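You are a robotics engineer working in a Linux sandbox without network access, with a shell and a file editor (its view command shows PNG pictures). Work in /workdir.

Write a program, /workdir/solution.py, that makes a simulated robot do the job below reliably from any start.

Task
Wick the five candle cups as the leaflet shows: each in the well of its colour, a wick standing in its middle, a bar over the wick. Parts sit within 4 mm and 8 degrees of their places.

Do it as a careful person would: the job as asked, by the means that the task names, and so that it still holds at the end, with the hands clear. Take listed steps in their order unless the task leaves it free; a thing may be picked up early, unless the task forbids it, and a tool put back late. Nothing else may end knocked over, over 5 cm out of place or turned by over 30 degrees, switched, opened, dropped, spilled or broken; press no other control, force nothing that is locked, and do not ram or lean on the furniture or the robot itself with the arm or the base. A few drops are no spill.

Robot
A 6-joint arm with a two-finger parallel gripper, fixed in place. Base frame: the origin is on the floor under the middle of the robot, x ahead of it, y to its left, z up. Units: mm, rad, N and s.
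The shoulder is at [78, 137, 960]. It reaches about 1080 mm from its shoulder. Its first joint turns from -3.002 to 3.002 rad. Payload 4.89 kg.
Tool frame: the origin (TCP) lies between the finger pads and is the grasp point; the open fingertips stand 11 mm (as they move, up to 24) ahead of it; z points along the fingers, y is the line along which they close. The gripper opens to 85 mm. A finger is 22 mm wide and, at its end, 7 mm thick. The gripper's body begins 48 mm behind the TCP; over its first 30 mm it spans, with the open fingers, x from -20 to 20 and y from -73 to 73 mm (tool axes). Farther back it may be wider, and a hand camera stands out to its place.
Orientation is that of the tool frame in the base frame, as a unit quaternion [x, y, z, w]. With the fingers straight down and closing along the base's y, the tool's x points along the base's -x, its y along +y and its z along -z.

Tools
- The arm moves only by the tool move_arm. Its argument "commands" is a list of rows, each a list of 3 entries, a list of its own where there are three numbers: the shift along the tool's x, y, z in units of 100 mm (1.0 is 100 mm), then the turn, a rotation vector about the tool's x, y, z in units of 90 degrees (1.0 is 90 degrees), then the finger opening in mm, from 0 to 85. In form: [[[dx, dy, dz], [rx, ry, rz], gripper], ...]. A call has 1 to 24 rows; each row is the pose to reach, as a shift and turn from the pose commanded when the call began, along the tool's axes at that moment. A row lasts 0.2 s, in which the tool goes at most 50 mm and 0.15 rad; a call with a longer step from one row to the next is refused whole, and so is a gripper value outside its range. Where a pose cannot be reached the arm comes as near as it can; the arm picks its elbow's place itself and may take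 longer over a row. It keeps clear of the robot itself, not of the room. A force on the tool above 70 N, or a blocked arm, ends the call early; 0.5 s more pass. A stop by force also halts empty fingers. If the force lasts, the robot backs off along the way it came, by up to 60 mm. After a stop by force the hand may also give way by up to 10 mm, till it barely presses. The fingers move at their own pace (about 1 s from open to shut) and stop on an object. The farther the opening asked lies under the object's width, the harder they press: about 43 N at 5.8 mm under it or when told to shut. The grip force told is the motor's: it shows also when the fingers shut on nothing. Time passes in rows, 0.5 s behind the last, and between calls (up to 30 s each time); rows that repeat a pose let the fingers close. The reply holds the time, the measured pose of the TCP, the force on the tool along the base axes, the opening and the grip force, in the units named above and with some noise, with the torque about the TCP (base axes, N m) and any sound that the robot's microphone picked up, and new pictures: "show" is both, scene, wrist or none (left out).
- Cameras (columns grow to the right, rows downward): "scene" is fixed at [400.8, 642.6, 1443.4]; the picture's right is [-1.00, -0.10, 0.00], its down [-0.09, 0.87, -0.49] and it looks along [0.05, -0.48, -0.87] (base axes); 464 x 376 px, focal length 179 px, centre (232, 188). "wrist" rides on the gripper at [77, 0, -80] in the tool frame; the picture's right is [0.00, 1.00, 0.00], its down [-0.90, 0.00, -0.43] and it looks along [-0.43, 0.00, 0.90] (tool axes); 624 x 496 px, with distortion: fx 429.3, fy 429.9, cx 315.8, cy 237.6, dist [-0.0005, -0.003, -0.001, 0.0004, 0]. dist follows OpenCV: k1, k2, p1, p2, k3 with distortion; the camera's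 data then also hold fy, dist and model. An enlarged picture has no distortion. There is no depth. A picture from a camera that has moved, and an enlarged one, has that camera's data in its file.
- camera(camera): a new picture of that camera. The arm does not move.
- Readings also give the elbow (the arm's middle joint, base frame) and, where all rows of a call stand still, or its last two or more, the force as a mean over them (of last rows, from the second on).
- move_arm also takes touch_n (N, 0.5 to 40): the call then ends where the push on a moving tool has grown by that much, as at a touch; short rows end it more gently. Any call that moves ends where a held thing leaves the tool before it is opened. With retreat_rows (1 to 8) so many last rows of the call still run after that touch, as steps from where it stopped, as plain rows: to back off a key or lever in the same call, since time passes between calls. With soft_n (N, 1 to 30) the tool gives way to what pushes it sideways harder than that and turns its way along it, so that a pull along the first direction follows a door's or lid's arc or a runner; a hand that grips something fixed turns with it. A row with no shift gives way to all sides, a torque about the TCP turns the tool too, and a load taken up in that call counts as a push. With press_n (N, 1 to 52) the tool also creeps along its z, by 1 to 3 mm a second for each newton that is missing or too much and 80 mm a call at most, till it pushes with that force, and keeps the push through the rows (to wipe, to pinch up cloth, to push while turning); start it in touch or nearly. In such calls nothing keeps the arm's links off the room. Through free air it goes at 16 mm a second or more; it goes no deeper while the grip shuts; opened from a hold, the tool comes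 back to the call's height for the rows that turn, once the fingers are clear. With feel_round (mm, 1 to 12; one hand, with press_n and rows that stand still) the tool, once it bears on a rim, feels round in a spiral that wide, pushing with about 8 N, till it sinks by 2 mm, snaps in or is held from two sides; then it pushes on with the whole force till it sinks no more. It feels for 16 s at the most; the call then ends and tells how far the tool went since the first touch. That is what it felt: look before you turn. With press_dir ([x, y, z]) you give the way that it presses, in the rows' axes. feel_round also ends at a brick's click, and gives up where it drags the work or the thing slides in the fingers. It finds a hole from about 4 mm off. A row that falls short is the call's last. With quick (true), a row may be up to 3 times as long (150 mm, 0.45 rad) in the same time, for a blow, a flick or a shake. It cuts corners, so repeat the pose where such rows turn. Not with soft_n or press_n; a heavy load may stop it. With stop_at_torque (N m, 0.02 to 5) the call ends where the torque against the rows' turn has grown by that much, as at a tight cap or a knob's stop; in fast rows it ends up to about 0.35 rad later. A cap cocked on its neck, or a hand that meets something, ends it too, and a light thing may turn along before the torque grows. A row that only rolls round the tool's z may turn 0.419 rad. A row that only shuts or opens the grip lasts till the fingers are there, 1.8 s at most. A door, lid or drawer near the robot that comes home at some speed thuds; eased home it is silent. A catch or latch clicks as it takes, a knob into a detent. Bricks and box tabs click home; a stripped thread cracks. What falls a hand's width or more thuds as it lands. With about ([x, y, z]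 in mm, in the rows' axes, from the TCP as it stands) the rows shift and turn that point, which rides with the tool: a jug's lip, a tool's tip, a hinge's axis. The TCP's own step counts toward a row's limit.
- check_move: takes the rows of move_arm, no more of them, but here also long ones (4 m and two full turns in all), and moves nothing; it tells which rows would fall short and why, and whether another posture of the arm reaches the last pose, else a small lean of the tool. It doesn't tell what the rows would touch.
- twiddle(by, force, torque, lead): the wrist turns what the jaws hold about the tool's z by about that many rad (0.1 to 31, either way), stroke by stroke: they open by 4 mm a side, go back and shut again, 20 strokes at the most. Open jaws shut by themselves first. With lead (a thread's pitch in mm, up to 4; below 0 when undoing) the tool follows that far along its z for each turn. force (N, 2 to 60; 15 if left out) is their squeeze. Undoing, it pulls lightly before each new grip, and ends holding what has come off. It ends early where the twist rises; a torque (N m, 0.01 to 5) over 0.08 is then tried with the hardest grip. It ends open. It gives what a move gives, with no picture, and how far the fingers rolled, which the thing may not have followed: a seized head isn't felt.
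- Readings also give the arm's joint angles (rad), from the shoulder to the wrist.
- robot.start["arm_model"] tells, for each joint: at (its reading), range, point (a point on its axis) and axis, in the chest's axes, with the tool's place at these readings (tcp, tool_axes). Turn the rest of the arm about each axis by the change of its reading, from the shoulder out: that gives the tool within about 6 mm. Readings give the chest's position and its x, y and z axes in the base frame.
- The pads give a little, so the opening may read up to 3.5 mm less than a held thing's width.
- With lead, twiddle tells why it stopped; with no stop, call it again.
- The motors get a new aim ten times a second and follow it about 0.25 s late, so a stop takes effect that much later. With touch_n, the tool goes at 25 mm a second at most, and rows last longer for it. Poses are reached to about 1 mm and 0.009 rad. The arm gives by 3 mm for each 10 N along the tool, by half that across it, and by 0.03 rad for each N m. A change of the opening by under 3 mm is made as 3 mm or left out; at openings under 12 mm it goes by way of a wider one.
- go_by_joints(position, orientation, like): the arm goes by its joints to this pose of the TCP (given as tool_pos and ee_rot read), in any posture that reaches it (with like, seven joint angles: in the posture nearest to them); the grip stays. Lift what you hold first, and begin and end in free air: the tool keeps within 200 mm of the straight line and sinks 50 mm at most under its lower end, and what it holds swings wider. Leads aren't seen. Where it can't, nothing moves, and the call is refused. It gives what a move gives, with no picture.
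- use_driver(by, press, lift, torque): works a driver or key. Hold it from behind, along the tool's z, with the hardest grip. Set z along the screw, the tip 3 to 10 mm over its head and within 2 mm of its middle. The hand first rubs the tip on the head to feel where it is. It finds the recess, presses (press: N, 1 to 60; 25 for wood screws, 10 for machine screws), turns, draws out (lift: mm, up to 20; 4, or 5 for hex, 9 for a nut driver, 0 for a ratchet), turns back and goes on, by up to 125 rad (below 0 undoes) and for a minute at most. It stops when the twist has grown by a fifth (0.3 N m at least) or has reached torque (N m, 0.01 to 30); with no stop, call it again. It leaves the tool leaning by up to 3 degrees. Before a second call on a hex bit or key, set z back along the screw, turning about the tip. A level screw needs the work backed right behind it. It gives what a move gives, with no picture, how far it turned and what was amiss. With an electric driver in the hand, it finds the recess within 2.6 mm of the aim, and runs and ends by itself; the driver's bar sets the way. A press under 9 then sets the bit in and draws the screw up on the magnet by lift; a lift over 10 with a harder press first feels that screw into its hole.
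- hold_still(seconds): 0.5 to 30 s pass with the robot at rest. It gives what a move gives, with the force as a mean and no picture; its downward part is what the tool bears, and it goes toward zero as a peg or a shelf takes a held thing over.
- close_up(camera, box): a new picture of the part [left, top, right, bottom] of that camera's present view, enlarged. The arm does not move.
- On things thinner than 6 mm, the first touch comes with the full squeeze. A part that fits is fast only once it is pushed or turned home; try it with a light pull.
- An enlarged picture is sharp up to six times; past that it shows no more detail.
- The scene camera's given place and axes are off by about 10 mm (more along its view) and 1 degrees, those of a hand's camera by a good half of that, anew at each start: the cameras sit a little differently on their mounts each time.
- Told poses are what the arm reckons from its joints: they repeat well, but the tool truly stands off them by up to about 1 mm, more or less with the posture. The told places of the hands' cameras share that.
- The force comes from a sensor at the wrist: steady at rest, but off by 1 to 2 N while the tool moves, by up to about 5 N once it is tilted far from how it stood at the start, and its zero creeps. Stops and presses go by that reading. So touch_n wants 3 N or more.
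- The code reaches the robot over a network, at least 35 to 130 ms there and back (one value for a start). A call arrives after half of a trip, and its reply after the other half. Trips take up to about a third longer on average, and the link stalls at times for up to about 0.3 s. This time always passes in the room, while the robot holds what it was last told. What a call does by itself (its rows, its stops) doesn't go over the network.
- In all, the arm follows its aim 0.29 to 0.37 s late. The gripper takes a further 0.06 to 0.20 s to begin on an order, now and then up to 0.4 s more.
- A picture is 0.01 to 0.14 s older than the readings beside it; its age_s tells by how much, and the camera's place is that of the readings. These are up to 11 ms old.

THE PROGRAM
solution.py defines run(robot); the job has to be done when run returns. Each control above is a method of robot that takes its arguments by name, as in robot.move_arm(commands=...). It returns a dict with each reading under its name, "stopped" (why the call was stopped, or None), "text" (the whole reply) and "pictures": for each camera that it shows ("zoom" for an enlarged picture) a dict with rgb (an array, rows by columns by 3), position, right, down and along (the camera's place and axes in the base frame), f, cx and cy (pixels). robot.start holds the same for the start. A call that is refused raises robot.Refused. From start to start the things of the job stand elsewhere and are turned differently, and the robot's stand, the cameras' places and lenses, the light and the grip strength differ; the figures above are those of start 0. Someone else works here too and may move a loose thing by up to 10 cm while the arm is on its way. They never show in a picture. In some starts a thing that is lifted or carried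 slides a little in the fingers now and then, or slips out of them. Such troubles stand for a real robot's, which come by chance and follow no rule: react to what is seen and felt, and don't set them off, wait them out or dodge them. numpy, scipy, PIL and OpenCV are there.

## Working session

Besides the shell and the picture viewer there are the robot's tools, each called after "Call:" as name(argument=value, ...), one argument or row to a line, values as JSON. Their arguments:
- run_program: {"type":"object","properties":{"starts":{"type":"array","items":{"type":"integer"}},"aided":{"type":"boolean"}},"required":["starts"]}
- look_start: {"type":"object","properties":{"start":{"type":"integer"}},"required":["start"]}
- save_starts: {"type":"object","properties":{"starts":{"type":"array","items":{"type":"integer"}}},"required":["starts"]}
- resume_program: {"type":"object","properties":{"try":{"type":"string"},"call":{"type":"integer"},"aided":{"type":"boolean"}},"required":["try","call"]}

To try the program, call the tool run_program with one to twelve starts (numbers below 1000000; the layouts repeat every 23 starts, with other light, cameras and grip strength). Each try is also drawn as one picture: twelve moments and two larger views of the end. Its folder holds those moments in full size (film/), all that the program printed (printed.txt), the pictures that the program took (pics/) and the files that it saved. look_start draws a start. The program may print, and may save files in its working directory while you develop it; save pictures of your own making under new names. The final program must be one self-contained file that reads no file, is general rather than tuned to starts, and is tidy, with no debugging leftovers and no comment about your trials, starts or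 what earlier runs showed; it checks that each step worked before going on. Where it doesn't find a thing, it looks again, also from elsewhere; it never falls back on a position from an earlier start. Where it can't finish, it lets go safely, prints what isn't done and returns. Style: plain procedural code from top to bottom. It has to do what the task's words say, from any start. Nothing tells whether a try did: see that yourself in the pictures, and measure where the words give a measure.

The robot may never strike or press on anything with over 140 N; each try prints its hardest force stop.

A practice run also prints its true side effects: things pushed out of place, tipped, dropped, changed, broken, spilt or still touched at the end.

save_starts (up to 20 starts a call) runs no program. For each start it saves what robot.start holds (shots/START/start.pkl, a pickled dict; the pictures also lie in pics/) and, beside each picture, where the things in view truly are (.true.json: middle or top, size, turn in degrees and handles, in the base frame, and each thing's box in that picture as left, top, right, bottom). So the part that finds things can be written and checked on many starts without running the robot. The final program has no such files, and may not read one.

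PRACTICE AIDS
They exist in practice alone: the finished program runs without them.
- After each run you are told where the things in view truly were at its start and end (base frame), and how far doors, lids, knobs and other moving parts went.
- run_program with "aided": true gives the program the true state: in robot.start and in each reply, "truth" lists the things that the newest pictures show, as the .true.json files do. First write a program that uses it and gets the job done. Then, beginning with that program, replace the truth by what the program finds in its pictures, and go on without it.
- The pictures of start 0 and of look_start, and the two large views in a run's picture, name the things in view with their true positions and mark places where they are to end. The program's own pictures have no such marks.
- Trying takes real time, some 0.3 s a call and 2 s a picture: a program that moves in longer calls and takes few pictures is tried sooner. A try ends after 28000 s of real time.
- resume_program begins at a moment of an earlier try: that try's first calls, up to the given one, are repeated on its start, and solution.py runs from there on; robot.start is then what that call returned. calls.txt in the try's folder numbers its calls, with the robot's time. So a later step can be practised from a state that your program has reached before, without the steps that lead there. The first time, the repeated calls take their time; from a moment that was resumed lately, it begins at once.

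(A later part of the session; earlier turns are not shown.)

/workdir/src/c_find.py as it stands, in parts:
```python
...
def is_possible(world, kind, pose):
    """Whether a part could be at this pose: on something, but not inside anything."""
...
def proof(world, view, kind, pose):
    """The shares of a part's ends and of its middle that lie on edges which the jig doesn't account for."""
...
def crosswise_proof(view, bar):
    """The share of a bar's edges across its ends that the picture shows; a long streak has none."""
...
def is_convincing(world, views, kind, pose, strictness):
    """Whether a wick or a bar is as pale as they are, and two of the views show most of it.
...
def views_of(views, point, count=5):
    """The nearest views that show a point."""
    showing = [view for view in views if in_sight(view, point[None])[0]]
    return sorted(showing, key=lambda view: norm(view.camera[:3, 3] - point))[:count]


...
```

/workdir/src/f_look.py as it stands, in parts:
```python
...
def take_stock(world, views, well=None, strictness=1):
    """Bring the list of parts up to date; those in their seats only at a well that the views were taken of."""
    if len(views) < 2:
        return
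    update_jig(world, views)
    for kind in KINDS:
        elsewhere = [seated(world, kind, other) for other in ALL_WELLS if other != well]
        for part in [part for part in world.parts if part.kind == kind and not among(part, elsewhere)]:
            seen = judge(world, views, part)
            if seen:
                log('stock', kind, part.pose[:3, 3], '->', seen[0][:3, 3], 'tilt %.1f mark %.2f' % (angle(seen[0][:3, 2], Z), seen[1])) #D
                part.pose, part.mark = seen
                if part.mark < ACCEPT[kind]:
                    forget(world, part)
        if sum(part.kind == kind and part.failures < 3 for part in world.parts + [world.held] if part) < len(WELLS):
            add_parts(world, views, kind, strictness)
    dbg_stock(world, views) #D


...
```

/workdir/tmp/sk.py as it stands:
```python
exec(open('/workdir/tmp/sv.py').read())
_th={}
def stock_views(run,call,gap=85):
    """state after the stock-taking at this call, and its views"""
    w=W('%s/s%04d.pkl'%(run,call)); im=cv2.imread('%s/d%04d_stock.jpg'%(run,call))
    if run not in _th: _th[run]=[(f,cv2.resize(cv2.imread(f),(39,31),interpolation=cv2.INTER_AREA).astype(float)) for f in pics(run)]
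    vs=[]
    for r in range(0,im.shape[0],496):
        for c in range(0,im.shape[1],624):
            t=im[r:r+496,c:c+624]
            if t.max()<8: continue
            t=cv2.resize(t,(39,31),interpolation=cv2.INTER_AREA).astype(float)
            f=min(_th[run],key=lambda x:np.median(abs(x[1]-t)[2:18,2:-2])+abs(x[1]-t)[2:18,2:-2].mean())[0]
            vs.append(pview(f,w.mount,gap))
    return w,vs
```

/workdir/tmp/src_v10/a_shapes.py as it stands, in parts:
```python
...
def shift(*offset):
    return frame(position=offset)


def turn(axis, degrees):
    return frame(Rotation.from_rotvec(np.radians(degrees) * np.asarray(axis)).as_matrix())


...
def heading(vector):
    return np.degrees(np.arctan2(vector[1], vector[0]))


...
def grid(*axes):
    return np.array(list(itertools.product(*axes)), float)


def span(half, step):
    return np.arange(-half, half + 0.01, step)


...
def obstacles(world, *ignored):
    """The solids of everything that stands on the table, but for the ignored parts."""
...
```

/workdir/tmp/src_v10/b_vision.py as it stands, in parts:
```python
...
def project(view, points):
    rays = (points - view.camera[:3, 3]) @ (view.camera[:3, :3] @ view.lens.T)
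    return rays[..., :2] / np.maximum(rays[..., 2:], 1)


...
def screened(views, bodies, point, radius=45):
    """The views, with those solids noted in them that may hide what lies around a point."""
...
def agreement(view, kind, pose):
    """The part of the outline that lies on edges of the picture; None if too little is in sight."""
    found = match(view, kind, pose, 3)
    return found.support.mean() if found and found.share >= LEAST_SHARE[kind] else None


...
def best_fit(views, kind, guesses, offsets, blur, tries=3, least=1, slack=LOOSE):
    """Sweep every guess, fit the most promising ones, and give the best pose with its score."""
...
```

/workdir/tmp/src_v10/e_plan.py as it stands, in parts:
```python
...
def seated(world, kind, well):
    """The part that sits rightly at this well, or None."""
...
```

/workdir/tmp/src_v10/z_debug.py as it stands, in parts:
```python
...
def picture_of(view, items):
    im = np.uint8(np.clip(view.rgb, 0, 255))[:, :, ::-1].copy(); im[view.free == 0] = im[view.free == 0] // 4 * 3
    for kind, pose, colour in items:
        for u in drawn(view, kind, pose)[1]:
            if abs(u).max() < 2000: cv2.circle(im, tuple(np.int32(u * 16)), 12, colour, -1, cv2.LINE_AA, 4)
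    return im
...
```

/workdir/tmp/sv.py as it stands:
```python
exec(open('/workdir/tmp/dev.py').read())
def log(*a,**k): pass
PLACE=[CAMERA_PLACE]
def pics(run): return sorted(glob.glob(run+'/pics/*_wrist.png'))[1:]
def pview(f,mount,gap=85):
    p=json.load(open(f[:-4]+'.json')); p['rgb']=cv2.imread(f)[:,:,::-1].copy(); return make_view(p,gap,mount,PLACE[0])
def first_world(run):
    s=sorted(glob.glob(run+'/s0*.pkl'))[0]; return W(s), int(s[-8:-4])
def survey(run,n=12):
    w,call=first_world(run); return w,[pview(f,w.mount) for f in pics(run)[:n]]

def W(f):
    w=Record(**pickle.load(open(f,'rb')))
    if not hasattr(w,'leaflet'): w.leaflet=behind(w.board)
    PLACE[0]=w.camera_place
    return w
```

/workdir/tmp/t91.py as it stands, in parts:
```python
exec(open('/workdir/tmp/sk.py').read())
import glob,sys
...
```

View /workdir/tmp/v.png

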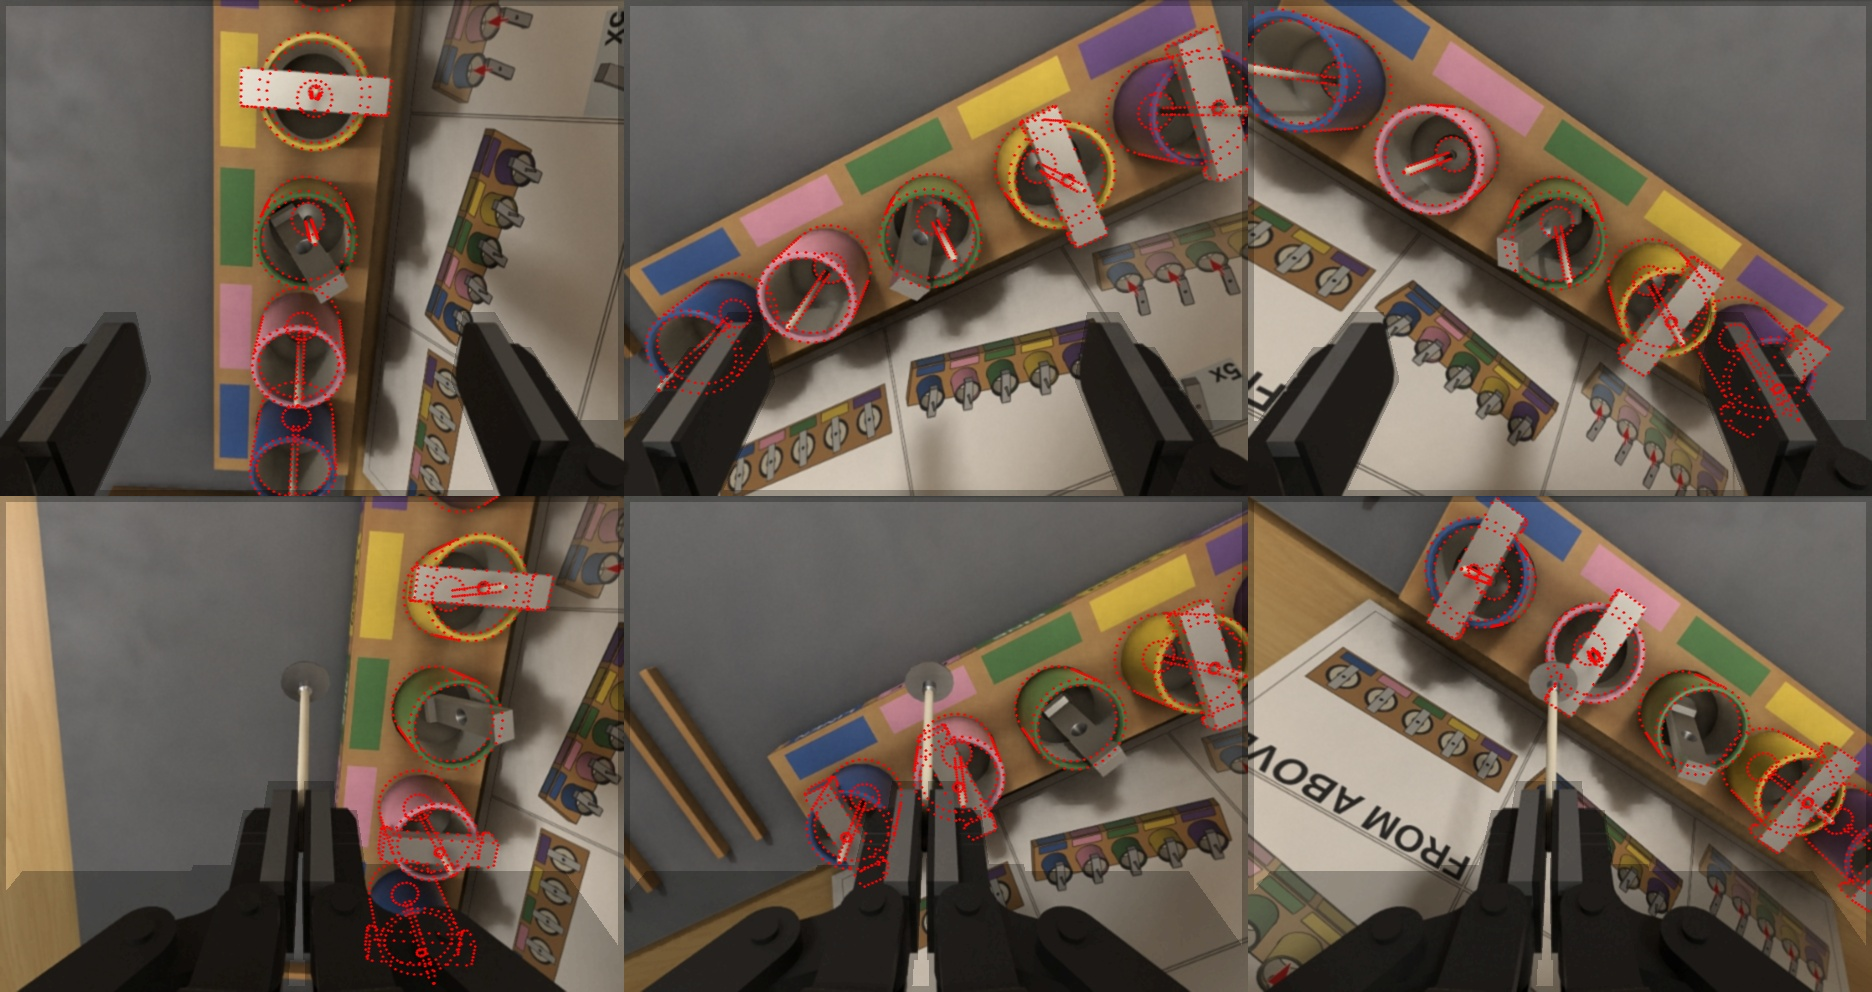

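```bash
cd /workdir && cat src/e_plan.py
```

```text
# ---------------------------------------------------------------- choosing how to take and set down a part

# How far from its seat a part may be seen; a cup that is down in its well can't truly be off by much.
SEAT_LEEWAY = {"cup": 6, "wick": 3.5, "bar": 3}


def grip(base, tip, pitch, width, cost, roll=0, yaw=0):
    """Holds in a part's frame: the fingertips' middle at `tip`, the hand pitched about the closing line.

    The hand may come down rolled or yawed against the part; the closing fingers then turn the part true.
    """
    pose = base @ shift(*tip) @ pointing_down(0, pitch) @ shift(0, 0, -fingertip(width))
    askew = shift(tip[0], 0, 0) @ turn(Z, yaw) @ turn(X, roll) @ shift(-tip[0], 0, 0) @ pose
    spanned = (width + 22 * abs(np.sin(np.radians(yaw)))) / np.cos(np.radians(yaw))
    return [Record(pose=pose, approach=askew, yaw=yaw, width=width, opening=min(spanned + play, 85),
                   cost=cost + extra) for play, extra in ((18, 0), (9, 6))]


def bar_grips(pitch, sine, cosine):
    """Holds by the ends, across the width and across the thickness."""
    holds, pointing, sideways = [], -np.array([sine, 0, cosine]), np.array([-cosine, 0, sine])
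    for (overlap, cost), x in itertools.product(((8.5, 4), (6.5, 10)), (0, 6, -6)):
        depth = overlap - 8 * abs(sine) - 6 * abs(cosine)
        holds += grip(turn(Z, 90), depth * pointing + x * sideways, pitch, 66, cost + abs(x))
    for x, cost in ((0, 0), (16, 5), (-16, 5), (22, 12), (-22, 12), (30, 45), (-30, 45)):
        if abs(pitch) > 45:
            break
        tip, thickness = np.array((x, 0, (-2.5 if pitch else -0.8) + 11 * abs(sine))), 8 if abs(x) < 20 else 12
        for yaw in (0, 25, -25, 50, -50) if abs(x) < 20 else (0,):
            holds += grip(np.eye(4), tip, pitch, 16, cost + 0.6 * abs(yaw), yaw=yaw)
            holds += grip(turn(X, 180), tip - (2 if pitch else 3.5) * Z, pitch, 16, cost + 10 + 0.6 * abs(yaw),
                          yaw=yaw)
        for sign in (1, -1):
            holds += grip(np.eye(4), tip - Z, pitch, 16, cost + 28, roll=15 * sign)
            on_side = shift(0, 0, 6 - thickness / 2) @ turn(X, 90 * sign)
            for roll, yaw in ((0, 0), (15, 0), (-15, 0), (0, 30), (0, -30)):
                holds += grip(on_side, tip, pitch, thickness, cost + 15 + abs(roll + yaw), roll, yaw)
    return holds


def cup_grips(pitch, sine, cosine):
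    """Holds across a cup, and between the foot and the rim of a lying one."""
    holds = grip(np.eye(4), (-10 * sine, 0, 3.5 * cosine), pitch, 52, 0)
    for yaw in (90, -90) if pitch == 0 else ():
        holds += grip(turn(Y, -90) @ turn(Z, yaw), 8 * Z, 0, 55, 20)
    return holds


def wick_grips(pitch, cosine):
    """Holds at the top of a standing wick, and across the rod of a lying one."""
    holds = grip(np.eye(4), 25 * Z, pitch, 3.5, 0) if abs(pitch) <= 35 else []
    if -90 <= pitch <= -25 or pitch == 90:
        for along, depth, cost in ((-2, 4.3, 10), (-17, 4.3, 22), (-2, 1.3, 70)):
            holds += grip(np.eye(4), (np.sign(pitch) * (11 * cosine - depth), 0, along), pitch, 3.5, cost)
    return holds


@lru_cache(maxsize=None)
def grips(kind):
    """All holds for a kind of part, the plainest first."""
    holds = []
    for pitch in (0, 15, -15, 25, -25, 35, -35, 45, -45, 60, -60, 90, -90, 120, -120, 135, -135, 150, -150, 180):
        sine, cosine = np.sin(np.radians(pitch)), np.cos(np.radians(pitch))
        if kind == "bar":
            holds += bar_grips(pitch, sine, cosine)
        if kind == "cup":
            holds += cup_grips(pitch, sine, cosine)
        if kind == "wick":
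            holds += wick_grips(pitch, cosine)
    return sorted(holds, key=lambda hold: hold.cost + (lean(hold.pose) / 15) ** 2)


def turned(kind, pose):
    """The poses that look the same as this one."""
    return [pose @ turn(Z, yaw) for yaw in range(0, 360, 180 if kind == "bar" else 10)]


def easiest(world, bodies, poses, hand, hold, bound):
    """Among (cost, pose) of a part, the one that is easiest for the hand at `hand` in the part's frame."""
    options = []
    for extra, pose in poses:
        tool = pose @ hand
        cost = extra + (lean(tool) / 10) ** 2
        if cost < bound and lean(tool) < 67 and abs(tool[2, 1]) < 0.65:
            spare = min(reach_left(world, backed_off(tool, height), ARM_FOLDED) for height in (0, 70))
            roll = roll_of(world, tool)
            if spare > 8 and abs(roll) < ROLL_LIMIT and room_behind(world, backed_off(tool, 70)) > 0:
                options.append((cost + max(0, 40 - spare) / 5 + 0.6 * abs(roll + 0.5), len(options), pose))
    best = bound, None
    closing = np.linspace(hold.opening, hold.width, 2 + int((hold.opening - hold.width) / 20))
    for cost, _, pose in sorted(options):
        tight = 0
        for height, gap in [(0, gap) for gap in closing] + [(25, hold.opening), (55, hold.opening)]:
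            if cost + tight < best[0]:
                tight = max(tight, crowding(world, bodies, backed_off(pose @ hand, height), gap))
        if cost + tight < best[0]:
            best = cost + tight, pose
    return best


def seat(world, kind, well):
    """Where a part of this kind belongs at a well."""
    if kind == "cup":
        return world.jig @ shift(*WELLS[well]) @ shift(0, 0, 27.5 - WELL_DEPTH)
    cup = seat(world, "cup", well)
    return cup @ shift(0, 0, CUP_FLOOR + 12.5) if kind == "wick" else cup @ shift(0, 0, 29.5) @ turn(Z, 90)


def sits_rightly(kind, pose, place):
    skew = angle(pose[:3, 0], place[:3, 0]) if kind == "bar" else 0
    return distance(pose, place) < SEAT_LEEWAY[kind] and angle(pose[:3, 2], Z) < 6 and min(skew, 180 - skew) < 6


def seated(world, kind, well):
    """The part that sits rightly at this well, or None."""
    place = seat(world, kind, well)
    for part in world.parts:
        if part.kind == kind and part.colour in (None, well) and sits_rightly(kind, part.pose, place):
            return part
    return None


def resting(world, kind, spot, attitude):
    """The pose of a part in this attitude a little above a spot on the board."""
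    pose = world.board @ shift(*spot) @ attitude
    return shift(0, 0, world.board[2, 3] - extent(kind, pose)[0] + (4 if kind == "bar" else 1)) @ pose


def free_spot(world, part):
    """The spot on the board that is farthest from all else, where a part can be set down for a new hold."""
    spots, bodies = grid(range(-240, 121, 30), (-85, -55, -25), [0]), obstacles(world, part)
    points = carry(world.board, spots + 15 * Z)
    free = np.min([gap_to(body, points) for body in bodies], axis=0)
    return spots[np.argmax(np.minimum(free, 130) - 0.03 * norm(points - part.pose[:3, 3], axis=1))]


def destinations(world, part, well):
    """Where a part may be brought, the best first: to its seat, or onto the board upright, lying or as it is.

    Each is given as the well (or None), the poses with their costs, and the solids around them.
    """
    kind = part.kind
    if well is not None:
        place, under = seat(world, kind, well), [seated(world, other, well) for other in KINDS[:KINDS.index(kind)]]
        rim = [solid(seat(world, "cup", well), (0, 0, 27.5), 26, wall=3.7, margin=0.3, comfort=0)] if under else []
        yield (well, [(0, tipped(pose, 8) if kind == "wick" else pose) for pose in turned(kind, place)],
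               close_to(obstacles(world, part, *under), place[:3, 3], 380) + rim)
    spot = free_spot(world, part)
    bodies = close_to(obstacles(world, part), carry(world.board, spot), 380)
    tilts = [(0, turn(X, 0))] + {"bar": [(6, turn(X, 25)), (6, turn(X, -25))],
                                 "cup": [(12, turn(Y, 15)), (12, turn(Y, -15))], "wick": []}[kind]
    headings = (90, 270, 60, 120, 240, 300, 0, 180) if kind == "bar" else range(0, 360, 30)
    yield None, [(cost, resting(world, kind, spot, turn(Z, yaw) @ tilt))
                 for cost, tilt in tilts for yaw in headings], bodies
    over = {"bar": [turn(Z, 90) @ turn(X, 90), turn(Z, 90) @ turn(X, -90)],
            "cup": [turn(Y, 90), turn(Y, -90)], "wick": [turn(Y, 96), turn(Y, -96)]}[kind]
    yield None, [(0, resting(world, kind, spot, turn(Z, yaw) @ lying)) for lying in over for yaw in (0, 180)], bodies
    yield None, [(0, resting(world, kind, spot, frame(world.board[:3, :3].T @ part.pose[:3, :3])))], bodies


def misgiving(part, tool):
    """A cost for coming at a part in a way that has failed before."""
    return 50 * sum(angle(tool[:3, 2], failed[:3, 2]) < 18 and angle(tool[:3, 1], failed[:3, 1]) < 25
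                    for failed in part.failed_tools)


def is_hemmed_in(world, bodies, bar, hold):
    """Whether a hold that turns a bar on the ground would push it against something."""
    if not hold.yaw:
        return False
    points = carry(bar @ hold.approach @ inv(hold.pose), grid(span(33, 2), (-8, 8), (-2, 6))) + Z
    gaps = [points[:, 2] - ground(world, points)] + [gap_to(body, points) for body in bodies]
    return np.min(gaps) < -1.3


def plan_pick(world, part, well, tight=False):
    """The easiest hold that brings a part to a well, or else to where it is easier to take; or None.

    In a tight plan the hold is shallower, and the hand may come closer than usual to the things around.
    """
    here = [Record(**{**vars(body), "margin": 0.6 * body.margin - 1.4 if tight else body.margin})
            for body in close_to(obstacles(world, part), part.pose[:3, 3], 380)]
    start = part.pose if part.kind == "bar" else about_axis(part.pose[:3, 3], part.pose[:3, 2])
    poses, holds = turned(part.kind, shift(0, 0, 2 if tight else 0) @ start), grips(part.kind)
    for target, goals, there in destinations(world, part, well):
        best, possible = Record(cost=150, hold=None), []
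        for hold in holds:
            starts = [(hold.cost + misgiving(part, pose @ hold.approach), pose) for pose in poses]
            cost, pose = easiest(world, here, starts, hold.approach, hold, best.cost)
            if pose is not None and not is_hemmed_in(world, here, pose, hold):
                possible.append(hold)
                put_cost, goal = easiest(world, there, goals, hold.pose, hold, best.cost - cost)
                if goal is not None:
                    best = Record(cost=cost + put_cost, hold=hold, tool=pose @ hold.approach, well=target)
        if best.hold:
            return best
        holds = possible
    return None


def plan_put(world, well):
    """The well (or None) and the pose to bring the held part to, as it now sits in the hand.

    Where nothing else suits, it goes onto the board as it hangs from a hand that points down.
    """
    for target, goals, there in destinations(world, world.held, well):
        raised = [(cost + 30, shift(0, 0, 4) @ pose) for cost, pose in goals if target is None]
        _, goal = easiest(world, there, goals + raised, inv(world.in_hand), world.hold, 150)
        if goal is not None:
            return target, goal
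    tool = rolled(world, carry(world.board, free_spot(world, world.held)), -Z, 0)
    return None, shift(0, 0, world.board[2, 3] - underside(world, tool)) @ tool @ world.in_hand
```

```bash
cd /workdir && sed -n '/the parts/,$p' src/a_shapes.py | head -210
```

```text
(no output)
```

```bash
cd /workdir && sed -n '95,281p' src/a_shapes.py; grep -n "def " src/d_motion.py
```

```text
def tipped(wick, degrees, yaw=0):
    """A wick's pose, tipped about its tab toward this heading in its own frame."""
    return wick @ shift(0, 0, -40) @ turn(Z, yaw) @ turn(Y, degrees) @ turn(Z, -yaw) @ shift(0, 0, 40)


def grid(*axes):
    return np.array(list(itertools.product(*axes)), float)


def span(half, step):
    return np.arange(-half, half + 0.01, step)


# ---------------------------------------------------------------- outlines
# An outline's row holds a point, the edge's direction and the normals of the two faces there.

def line(a, b, normal, other=None, step=4.0):
    a, b = np.array(a, float), np.array(b, float)
    count = max(2, int(norm(b - a) / step))
    along = (np.arange(count)[:, None] + 0.5) / count
    rest = np.r_[unit(b - a), normal, normal if other is None else other]
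    return np.c_[a + along * (b - a), np.tile(rest, (count, 1))]


def ring(centre, radius, count, up=0, out=0):
    """A circle between a face looking up (1) or down (-1) and one looking out (1) or in (-1)."""
    turns = 2 * np.pi * np.arange(count) / count
    spokes = np.c_[np.cos(turns), np.sin(turns), np.zeros(count)]
    return np.c_[centre + radius * spokes, np.cross(Z, spokes),
                 np.tile(up * Z, (count, 1)), out * spokes]


def rectangle(centre, length, width, step):
    corners = centre + np.array([(1, 1, 0), (-1, 1, 0), (-1, -1, 0), (1, -1, 0)]) * (length / 2, width / 2, 0)
    return np.vstack([line(corners[k - 1], corners[k], Z, step=step) for k in range(4)])


def bar_edges():
    corners = np.array([(x, 0, z) for x, z in BAR_PROFILE])
    normals = unit(np.cross(Y, np.roll(corners, 1, axis=0) - corners)) * -1
    edges = [ring(6 * Z, 2.75, 12, up=1), ring(-2 * Z, 5, 12, up=-1)]
    for k, corner in enumerate(corners):
        edges += [line(corners[k - 1] + side, corner + side, normals[k], side, step=6)
                  for side in (8 * Y, -8 * Y)]
        if corner[2] != -2:
            edges.append(line(corner - 8 * Y, corner + 8 * Y, normals[k], normals[(k + 1) % 8], step=2.5))
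    return np.vstack(edges)


def leaflet_edges():
    sheet = turn(X, 90 - LEAFLET_LEAN)
    edges = rectangle(Y * LEAFLET_SIZE[1] / 2, *LEAFLET_SIZE, 8)
    return carry(sheet, edges.reshape(-1, 4, 3)).reshape(edges.shape)


def finger_edges():
    """The light strips and the pads' rims of the fully open fingers, in the tool's frame."""
    ends = [((11, 44.15, -24), (11, 44.15, 4)), ((11, 49.25, -24), (11, 49.25, 4)),
            ((11, 44.7, -26.2), (11, 48.6, -26.2)), ((9.7, 44.2, 9.7), (9.7, 48, 9.7)),
            ((-11, 42.6, -20), (-11, 42.6, 4)), ((-6, 42.6, 11), (6, 42.6, 11))]
    return np.vstack([line(a * side, b * side, X, step=norm(a - b) / 8)
                      for a, b in np.array(ends) for side in ((1, 1, 1), (1, -1, 1))])


EDGES = {
    "jig": np.vstack([rectangle(np.zeros(3), *JIG_SIZE[:2], 8)]
                     + [rectangle(label, 60, 20, 6) for label in LABELS]
                     + [ring(well, 26.65, 24, up=1) for well in WELLS]),
    "board": np.vstack([rectangle(np.zeros(3), *BOARD_SIZE[:2], 12)]
                       + [rectangle(rail + 6 * Z, *RAIL_SIZE[:2], 16) for rail in RAILS]),
    "leaflet": leaflet_edges(),
    "fingers": finger_edges(),
    "cup": np.vstack([ring(26.9 * Z, 25.7, 36, up=1, out=1), ring(-26.9 * Z, 25.7, 36, up=-1, out=1)]),
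    "wick": np.vstack([ring(-39.5 * Z, 9.9, 20, up=up) for up in (1, -1)]),
    "bar": bar_edges(),
}
CUP_LIP = ring(26.9 * Z, 22.5, 36, out=1)
CUP_LINING = ring(22.5 * Z, 22.4, 36, out=-1)


def outline(kind, eye):
    """The edges that show from the point eye, in the thing's own frame."""
    edges = [EDGES[kind]]
    if kind in ("cup", "wick"):
        radius, low, high = (26, -25, 25) if kind == "cup" else (ROD_RADIUS, -33, 38)
        toward = unit(eye * (1, 1, 0))
        side = np.cross(Z, toward)
        sine = radius / max(norm(eye[:2]), radius)
        if sine < 0.9:
            for sign in (1, -1):
                foot = radius * (sine * toward + sign * np.sqrt(1 - sine ** 2) * side)
                edges.append(line(foot + low * Z, foot + high * Z, unit(eye)))
        if kind == "cup" and eye[2] > 40:
            edges += [CUP_LIP, CUP_LINING]
        if kind == "wick":
            end = 38.6 * Z + 1.4 * np.cross(unit(eye - 40 * Z), side)
            edges.append(line(end - 0.4 * side, end + 0.4 * side, unit(eye), step=0.2))
    edges = np.vstack(edges)
    sight = eye - edges[:, :3]
    return edges[((sight * edges[:, 6:9]).sum(1) > 0) | ((sight * edges[:, 9:]).sum(1) > 0)]


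def fingertip(gap):
    """How far the fingertips stand ahead of the TCP at this opening."""
    return np.interp(gap, (0, 16, 35, 52, 66, 85), (23.8, 24.1, 22.9, 20.5, 17.2, 11))


def finger_boxes(gap):
    """Lowest and highest corners of boxes around the finger on the tool's +y side."""
    half, tip = gap / 2, fingertip(gap)
    return [((-11, half, tip - 38), (11, half + 7, tip)),
            ((-7.5, half + 7, tip - 38), (7.5, half + 13, tip - 9)),
            ((-14, half + 1, tip - 62), (14, half + 19, tip - 36)),
            ((-20, half + 12, tip - 85), (20, half + 31 + 0.2 * (85 - gap), tip - 44))]


def extent(kind, pose):
    """The lowest and the highest level of a part."""
    heights = carry(pose, np.vstack([EDGES[kind][:, :3], HALF_HEIGHT[kind] * Z]))[:, 2]
    return heights.min(), heights.max()


# ---------------------------------------------------------------- solids

def solid(pose, half, radius=0.0, wall=0.0, margin=1.5, comfort=8.0):
    """A box, widened by a radius around its z; with a wall's thickness, only its sides.

    The hand has to stay `margin` away from it, and would rather stay `comfort` farther.
    """
    return Record(inverse=inv(pose), half=np.array(half, float), radius=radius, wall=wall,
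                  margin=margin, comfort=comfort)


def gap_to(body, points):
    """How far these points lie outside a solid."""
    beyond = abs(carry(body.inverse, points)) - body.half
    x, y, z = beyond[..., 0], beyond[..., 1], beyond[..., 2]
    side = np.hypot(np.maximum(x, 0), np.maximum(y, 0)) + np.minimum(np.maximum(x, y), 0) - body.radius
    if body.wall:
        side = abs(side + body.wall / 2) - body.wall / 2
    return np.hypot(np.maximum(side, 0), np.maximum(z, 0)) + np.minimum(np.maximum(side, z), 0)


def part_solids(kind, pose):
    """The solids that make up a part at this pose."""
    if kind == "cup":
        return [solid(pose, (0, 0, 27.5), 26, wall=3.7), solid(pose @ shift(0, 0, -25), (0, 0, 2.5), 26)]
    if kind == "wick":
        return [solid(pose, (0, 0, 40), ROD_RADIUS, margin=6), solid(pose @ shift(0, 0, -39), (0, 0, 1), 10)]
    return [solid(pose @ shift(0, 0, 2), (33, 8, 4))]


def surroundings(world):
    """The leaflet behind the board, the wall with what hangs on it, and the tray beside the board."""
    half = np.array((LEAFLET_SIZE[0] / 2 + 5, 30, LEAFLET_SIZE[1] / 2))
    return [solid(world.leaflet @ turn(X, -LEAFLET_LEAN) @ shift(0, *half[1:]), half, margin=15),
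            solid(world.board @ shift(0, 420, 0), (2000, 100, 2000), margin=20),
            solid(world.board @ shift(-620, -180, 0), (150, 260, 102), margin=12)]


def among(part, parts):
    return any(part is other for other in parts)


def obstacles(world, *ignored):
    """The solids of everything that stands on the table, but for the ignored parts."""
    bodies = [solid(world.jig @ shift(0, 0, -JIG_SIZE[2] / 2), np.array(JIG_SIZE) / 2)]
    bodies += [solid(world.board @ shift(*rail), np.array(RAIL_SIZE) / 2, margin=1, comfort=4)
               for rail in RAILS]
    for part in world.parts:
        if not among(part, ignored):
            bodies += part_solids(part.kind, part.pose)
    return bodies + surroundings(world)


def close_to(bodies, point, radius):
    return [body for body in bodies if gap_to(body, point) < radius]


def ground(world, points):
    """The height of the table, the board or the jig under these points."""
    points = np.asarray(points, float)
    heights = np.full(points.shape[:-1], world.board[2, 3] - BOARD_SIZE[2])
    for pose, size in ((world.board, BOARD_SIZE), (world.jig, JIG_SIZE)):
        inside = (abs(carry(inv(pose), points)[..., :2]) < np.array(size[:2]) / 2).all(-1)
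        heights = np.where(inside, pose[2, 3], heights)
    return heights
15:def wrist_joints(world, position, pointing):
25:def reach_left(world, tool, nearest=-np.inf):
34:def room_behind(world, tool):
42:def roll_of(world, tool):
49:def rolled(world, position, pointing, roll):
56:def pointing_down(yaw, pitch=0):
60:def lean(tool):
64:def way_out(tool):
69:def backed_off(tool, height):
75:def hand_balls(gap):
77:    def filled(low, high, step, radius):
90:def arm_balls(world, tool, gap):
98:def crowding(world, bodies, tool, gap):
113:def underside(world, tool):
122:def take_reply(world, reply):
133:def in_steps(start, poses, step):
144:def as_commands(world, poses):
150:def can_pass(world, poses):
155:def is_at(world, pose, leeway):
159:def move(world, poses, step=45, picture=False, **options):
178:def move_freely(world, poses, step=45, picture=False):
188:def feel_down(world, poses, force):
194:def set_opening(world, opening):
199:def is_holding(world, width):
204:def let_go(world):
209:def within_reach(world, tool):
216:def aloft(world, tool, extra=0):
222:def swing(world, start, end):
231:def back_off(world):
242:def travel(world, goal):
```

```bash
cd /workdir && sed -n '1,40p' src/a_shapes.py | grep -n "^[A-Z_]* =" ; grep -n "def screened" -A42 src/b_vision.py; grep -n "def agreement" -A62 src/b_vision.py
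```

```text
20:CAMERA_PLACE = (77, 0, -80)
21:CAMERA_AXES = np.array([(0, 1, 0), (-0.9028, 0, -0.43), (-0.43, 0, 0.9028)]).T
24:JIG_SIZE = (370, 96, 25)
25:WELLS = np.array([(72.0 * k, 8, 0) for k in range(-2, 3)])
26:ALL_WELLS = range(len(WELLS))
27:LABELS = np.array([(72.0 * k, -34, 0.5) for k in range(-2, 3)])
28:WELL_DEPTH = 12
29:CUP_FLOOR = 6.5
30:BOARD_SIZE = (860, 300, 9)
31:RAILS = [(x, 35, 6) for x in (233, 267, 333, 367)]
32:RAIL_SIZE = (6, 140, 12)
34:LEAFLET_SIZE = (420, 326)
35:LEAFLET_LEAN = 36
36:KINDS = ("cup", "wick", "bar")
37:HALF_HEIGHT = {"cup": 27.5, "wick": 40, "bar": 6}
38:ROD_RADIUS = 1.75
39:BAR_PROFILE = [(33, 6), (-33, 6), (-33, -6), (-28.7, -6), (-27, -2), (27, -2), (28.7, -6), (33, -6)]
85:def screened(views, bodies, point, radius=45):
86-    """The views, with those solids noted in them that may hide what lies around a point."""
87-    copies = []
88-    for view in views:
89-        sight = point + SIGHT_STEPS[:, None] * unit(view.camera[:3, 3] - point)
90-        screens = [body for body in bodies if gap_to(body, sight).min() < radius]
91-        copies.append(Record(**{**vars(view), "screens": screens}))
92-    return copies
93-
94-
95-def unscreened(view, points):
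96-    """Which of these points none of the view's solids hides."""
97-    sights = points[:, None] + SIGHT_STEPS[:, None] * unit(view.camera[:3, 3] - points)[:, None]
98-    return np.all([np.ones(len(points))] + [gap_to(body, sights).min(1) > 0.3 for body in view.screens], axis=0)
99-
100-
101-def drawn(view, kind, pose):
102-    """The outline's points that no solid hides, their pixels and normals, and the count of all."""
103-    edges = outline(kind, carry(inv(pose), view.camera[:3, 3]))
104-    total = len(edges)
105-    if view.screens:
106-        edges = edges[unscreened(view, carry(pose, edges[:, :3]))]
107-    points = carry(pose, edges[:, :3])
108-    pixels = project(view, points)
109-    along = unit(project(view, points + 0.1 * edges[:, 3:6] @ pose[:3, :3].T) - pixels)
110-    return points, pixels, along[:, ::-1] * (-1, 1), total
111-
112-
113-def strength(tensor, normal):
114-    """How much steeper the picture is across a line with this normal than along it."""
115-    nx, ny = normal[..., 0], normal[..., 1]
116-    across = tensor[..., 0] * nx * nx + 2 * tensor[..., 1] * nx * ny + tensor[..., 2] * ny * ny
117-    along = tensor[..., 0] + tensor[..., 2] - across
118-    return np.maximum(np.sqrt(np.maximum(across, 0)) - np.sqrt(np.maximum(along, 0)), 0)
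119-
120-
121-def evidence(steepness):
122-    return steepness ** 2 / (steepness ** 2 + 16)
123-
124-
125-def match(view, kind, pose, reach):
126-    """For each outline point in sight: the picture's edge within reach (pixels) across it."""
127-    points, pixels, normals, total = drawn(view, kind, pose)
172:def agreement(view, kind, pose):
173-    """The part of the outline that lies on edges of the picture; None if too little is in sight."""
174-    found = match(view, kind, pose, 3)
175-    return found.support.mean() if found and found.share >= LEAST_SHARE[kind] else None
176-
177-
178-def score(views, kind, pose, least=1):
179-    """The mean agreement of the views, without the worst third, in which the thing may be hidden."""
180-    marks = sorted((m for m in (agreement(view, kind, pose) for view in views) if m is not None),
181-                   reverse=True)
182-    return np.mean(marks[:len(marks) - len(marks) // 3]) if len(marks) >= least else 0.0
183-
184-
185-def coarse_tensor(view, blur):
186-    """Edge directions with evened-out strength, spread by so many pixels."""
187-    if blur not in view.spread:
188-        view.spread.clear()
189-        power = view.tensor[..., :1] + view.tensor[..., 2:]
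190-        even = view.tensor / (power + 30)
191-        ridge = np.dstack([even[..., 0] - even[..., 2], 2 * even[..., 1]])
192-        view.spread[blur] = cv2.GaussianBlur(ridge, (0, 0), blur) * (0.5 + 0.5 * blur)
193-    return view.spread[blur]
194-
195-
196-def sweep(views, kind, pose, offsets, blur):
197-    """The best of many shifts (base axes) of a pose, with a rough mark for it."""
198-    total, count = np.zeros(len(offsets)), np.full(len(offsets), 20.0)
199-    for view in views:
200-        points, _, normals, _ = drawn(view, kind, pose)
201-        if len(points) == 0:
202-            continue
203-        doubled = np.c_[normals[:, 0] ** 2 - normals[:, 1] ** 2, 2 * normals[:, 0] * normals[:, 1]]
204-        for batch in np.array_split(np.arange(len(offsets)), len(offsets) // 300 + 1):
205-            pixels = project(view, points + offsets[batch, None])
206-            marks = np.clip(np.einsum("ijk,jk->ij", sample(coarse_tensor(view, blur), pixels), doubled), 0, 1)
207-            free = np.ones_like(marks) if kind == "fingers" else sample(view.free, pixels, cv2.INTER_NEAREST)
208-            total[batch] += (marks * free).sum(1)
209-            count[batch] += free.sum(1)
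210-    best = np.argmax(total / count)
211-    return shift(*offsets[best]) @ pose, total[best] / count[best]
212-
213-
214-def best_fit(views, kind, guesses, offsets, blur, tries=3, least=1, slack=LOOSE):
215-    """Sweep every guess, fit the most promising ones, and give the best pose with its score."""
216-    swept = sorted((sweep(views, kind, guess, offsets, blur) for guess in guesses),
217-                   key=lambda pair: -pair[1])
218-    reaches = (2 * blur + 2, 2 * blur + 1, 4, 3, 3, 2, 2)
219-    poses = [fit(views, kind, pose, reaches, slack=slack) for pose, _ in swept[:tries]]
220-    return max(((pose, score(views, kind, pose, least)) for pose in poses), key=lambda pair: pair[1])
221-
222-
223-# ---------------------------------------------------------------- the jig, the camera's mount, the board
224-
225-def spot_jig(view):
226-    """A rough pose of the jig from its row of coloured labels, or None."""
227-    hue, saturation = hue_and_saturation(view.rgb)
228-    blobs = []
229-    for low, high in ((44, 70), (80, 170), (190, 245), (250, 310), (315, 368)):
230-        mask = (hue_gap(hue, (low + high) / 2) < (high - low) / 2) & (saturation > 0.22) & (view.free > 0)
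231-        mask = cv2.morphologyEx(np.uint8(mask), cv2.MORPH_OPEN, np.ones((7, 7), np.uint8))
232-        _, _, stats, centres = cv2.connectedComponentsWithStats(mask)
233-        blobs += [(low, centre) for centre, area in zip(centres[1:], stats[1:, 4]) if 200 < area < 6000]
234-    eye, guesses = view.camera[:3, 3], []
```

```bash
cd /workdir && python - <<'E'
s=open('/workdir/tmp/sk.py').read().replace("if t.max()<8: continue","if t.mean()<3: continue")
open('/workdir/tmp/sk.py','w').write(s)
E
cat > tmp/t92.py <<'E'
exec(open('/workdir/tmp/sk.py').read())
run='/workdir/runs/037_start296'
ims=[]
for call in (174,177,205,230,245):
    w,vs=stock_views(run,call,gap=3 if call==230 else 85); w.held=None
    cup=seated(w,'cup',2); t=time.time()
    guesses=[cup.pose@turn(Z,yaw)@shift(out,0,up)@turn(Y,-pitch)@turn(X,roll) for yaw in range(0,360,15) for pitch,out,up in ((55,3,11),(68,9,12)) for roll in range(0,360,45)]
    near=screened(views_of(vs,guesses[0][:3,3]),obstacles(w),guesses[0][:3,3])
    pose,mark=best_fit(near,'bar',guesses,grid(span(9,3),span(9,3),[0]),1.2,tries=8,least=2)
    loc=inv(cup.pose)@pose
    print(call,len(near),'mark %.2f'%mark,pose[:3,3],'local',loc[:3,3],'pitch %.0f yaw %.0f roll %.0f'%(np.degrees(np.arcsin(pose[2,0])),heading(pose[:3,0]),np.degrees(np.arctan2(pose[2,1],pose[2,2]))),
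      [None if agreement(v,'bar',pose) is None else round(float(agreement(v,'bar',pose)),2) for v in near],'conv',is_convincing(w,near,'bar',pose,1),'poss',is_possible(w,'bar',pose),
      'cross',[round(float(crosswise_proof(v,pose)),2) for v in near],'proof',np.round([np.sqrt(np.prod(proof(w,v,'bar',pose))) for v in near],2).tolist(),'%.0fs'%(time.time()-t),flush=True)
    row=[]
    for v in near[:3]:
        u=np.int32(project(v,pose[:3,3][None])[0]); im=picture_of(v,[('bar',pose,(0,0,255))]); im=cv2.copyMakeBorder(im,80,80,80,80,0)
        row.append(cv2.resize(im[u[1]:u[1]+160,u[0]:u[0]+160],None,fx=2,fy=2))
    ims.append(np.vstack(row))
cv2.imwrite('/workdir/tmp/v.png',np.hstack(ims))
E
python tmp/t92.py
```

```text
174 3 mark 0.69 [412.1 691.1 804.2] local [ 7.9 -0.  14.9] pitch 58 yaw 54 roll 157 [0.69, 0.7, 0.64] conv True poss True cross [0.78, 0.81, 0.69] proof [0.48, 0.44, 0.42] 2s
177 3 mark 0.46 [414.9 692.8 803.3] local [10.7  1.5 14. ] pitch 66 yaw 60 roll -32 [0.33, 0.34, 0.58] conv False poss True cross [0.7, 0.25, 0.37] proof [0.27, 0.31, 0.55] 2s
205 4 mark 0.61 [412.1 691.8 803.7] local [ 7.9  0.4 14.4] pitch 60 yaw 51 roll 162 [0.61, 0.5, 0.59, 0.63] conv False poss True cross [0.7, 0.58, 0.49, 0.74] proof [0.47, 0.38, 0.39, 0.43] 3s
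230 3 mark 0.76 [401.9 701.6 801.5] local [-2.1  9.3 12.1] pitch 73 yaw 105 roll -180 [0.68, 0.8, 0.72] conv True poss True cross [0.62, 0.81, 0.73] proof [0.63, 0.76, 0.68] 2s
245 3 mark 0.51 [401.6 703.7 801.5] local [-2.  10.9 12.1] pitch 70 yaw 103 roll -180 [0.54, 0.31, 0.49] conv False poss True cross [0.61, 0.31, 0.48] proof [0.38, 0.3, 0.48] 2s
```

View /workdir/tmp/v.png

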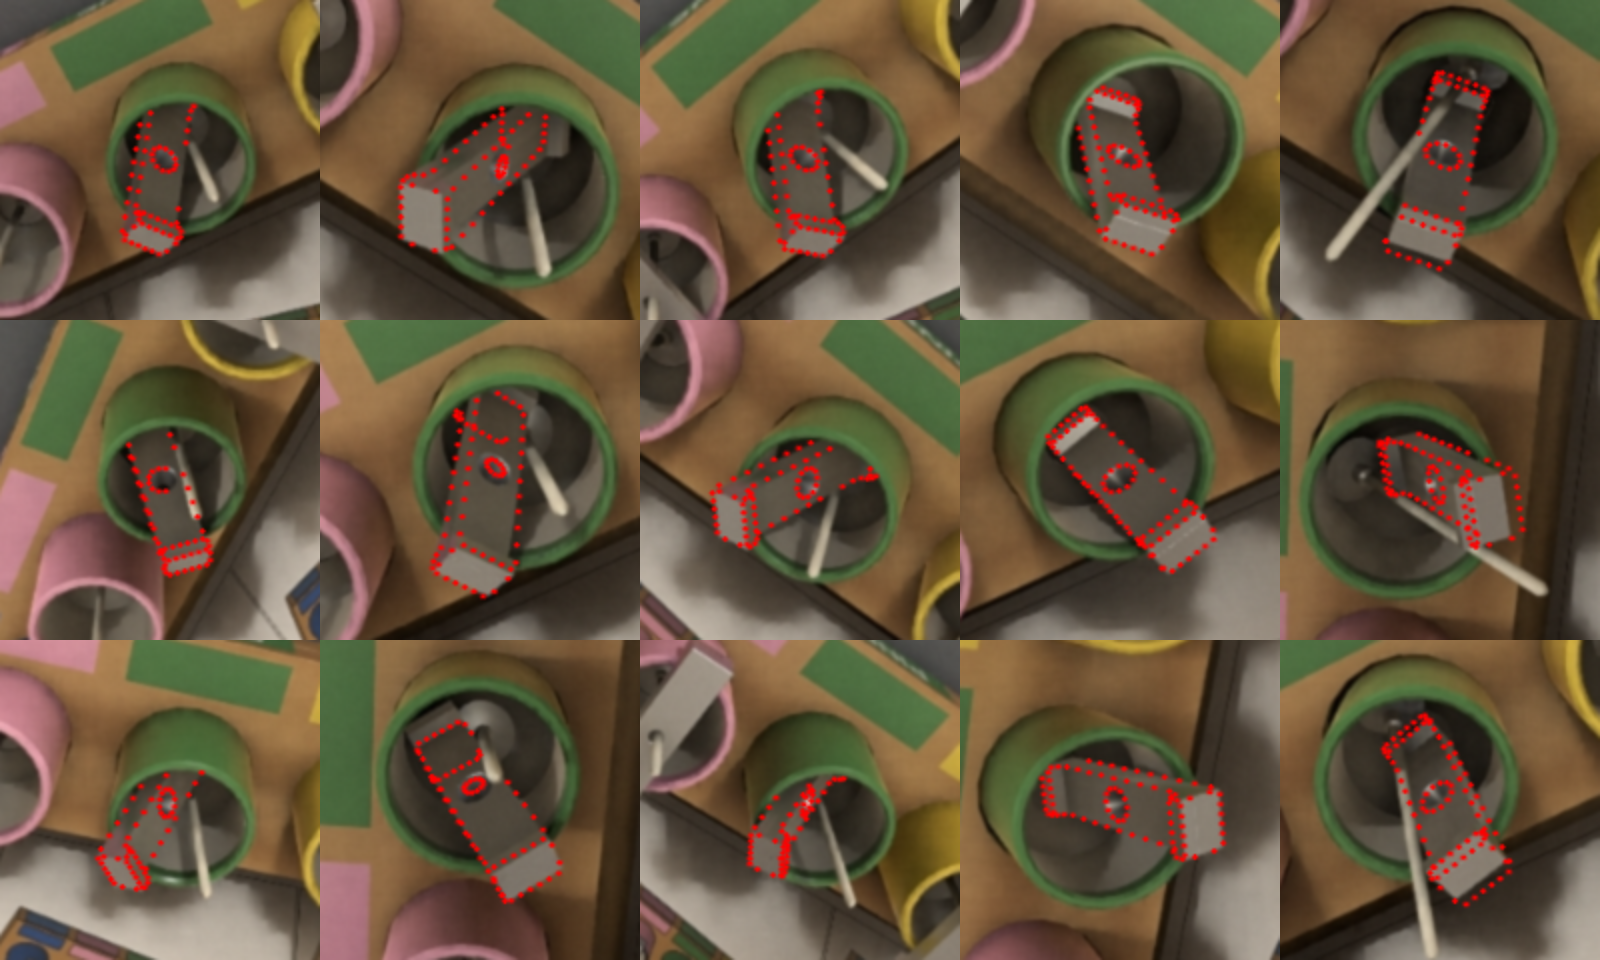

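```bash
cd /workdir && for f in runs/0[2-3]*/log.txt; do grep -H "STOP stopped.*left the tool" $f; done | sed -E 's/.*runs\/([0-9]+_start[0-9]+).*row ([0-9]+):.*\[(.*)\] ([0-9.]+)$/\1 \2 \3 \4/' > tmp/slips.txt; wc -l < tmp/slips.txt; awk '{print $2}' tmp/slips.txt | sort -n | uniq -c | tr '\n' ';'; echo; awk '$2>8' tmp/slips.txt; sed -n '/^def way_out/,/^def hand_balls/p;/^def within_reach/,$p' src/d_motion.py
```

```text
69
      1 1;     24 4;     24 5;     11 6;      3 7;      1 9;      2 10;      1 16;      1 17;      1 23;
023_start14 17 249.6, 679.4, 911.8 0.0
023_start21 10 541.9, 546.8, 899.6 0.0
024_start75 10 333.8, 535.8, 887.3 59.0
031_start163 9 202.9, 727.7, 914.0 44.1
031_start175 16 4.9, 617.5, 916.8 44.6
037_start296 23 401.8, 681.8, 894.0 9.2
def way_out(tool):
    """The steepest direction in which the hand can leave without brushing what lies between the pads."""
    return unit(Z - tool[2, 1] * tool[:3, 1])


def backed_off(tool, height):
    """The pose, raised by this height along the hand's way out."""
    return shift(*way_out(tool) * height / way_out(tool)[2]) @ tool


@lru_cache(maxsize=None)
def hand_balls(gap):
def within_reach(world, tool):
    """The pose, drawn in if it lies at the end of the arm's reach, or pushed out if it lies too near."""
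    inward = unit((world.shoulder - tool[:3, 3]) * (1, 1, 0))
    way = 1.2 * max(0, 5 - reach_left(world, tool)) - max(0, 5 - room_behind(world, tool))
    return shift(*way * inward) @ tool


def aloft(world, tool, extra=0):
    """The pose, raised if need be until the hand and its load pass over everything on the table."""
    rise = max(0, world.jig[2, 3] + TRAVEL_HEIGHT - underside(world, tool)) + extra
    return within_reach(world, backed_off(tool, rise))


def swing(world, start, end):
    """Poses from one to another, with the last joint turning within its range."""
    rolls = roll_of(world, start), roll_of(world, end)
    count = int(max(distance(start, end) / 43, abs(rolls[1] - rolls[0]) / 0.125,
                    angle(start[:3, 2], end[:3, 2]) / 7)) + 1
    return [rolled(world, start[:3, 3] * (1 - k) + end[:3, 3] * k, unit(start[:3, 2] * (1 - k) + end[:3, 2] * k),
                   rolls[0] * (1 - k) + rolls[1] * k) for k in np.arange(1, count + 1) / count]


def back_off(world):
    """After a trouble: open the fingers if they have lost their load, and rise; upright, if the wrist is stuck."""
    if world.held and (not is_holding(world, world.hold.width) or "left the tool" in (world.reply["stopped"] or "")):
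        let_go(world)
    clear = aloft(world, world.tool)
    move(world, [clear], step=25)
    if not world.reply["stopped"] and not is_at(world, clear, 7):
        upright = aloft(world, rolled(world, clear[:3, 3], -Z, roll_of(world, clear)))
        move(world, swing(world, world.tool, upright), touch_n=10)


def travel(world, goal):
    """Go up, across and down to a pose, and give the view from there.

    Where the direct way is barred, the hand goes by way of the room before the board.
    """
    start, end = aloft(world, world.tool), aloft(world, goal)
    middle = carry(world.board, (np.clip(carry(inv(world.board), (start + end)[:3, 3] / 2)[0], -150, 150), -120, 160))
    hub = rolled(world, middle, -Z, (roll_of(world, start) + roll_of(world, end)) / 2)
    for stops in ([start, end], [start, hub, end]):
        path = [aloft(world, pose) for a, b in zip(stops, stops[1:]) for pose in swing(world, a, b)]
        if all(crowding(world, surroundings(world), pose, world.opening) < np.inf for pose in path):
            break
    rise = [start, start] if distance(start, world.tool) > 5 else []
    sink = [end, goal] if distance(end, goal) > 1 else []
    return move_freely(world, rise + path + sink, picture=True)
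```

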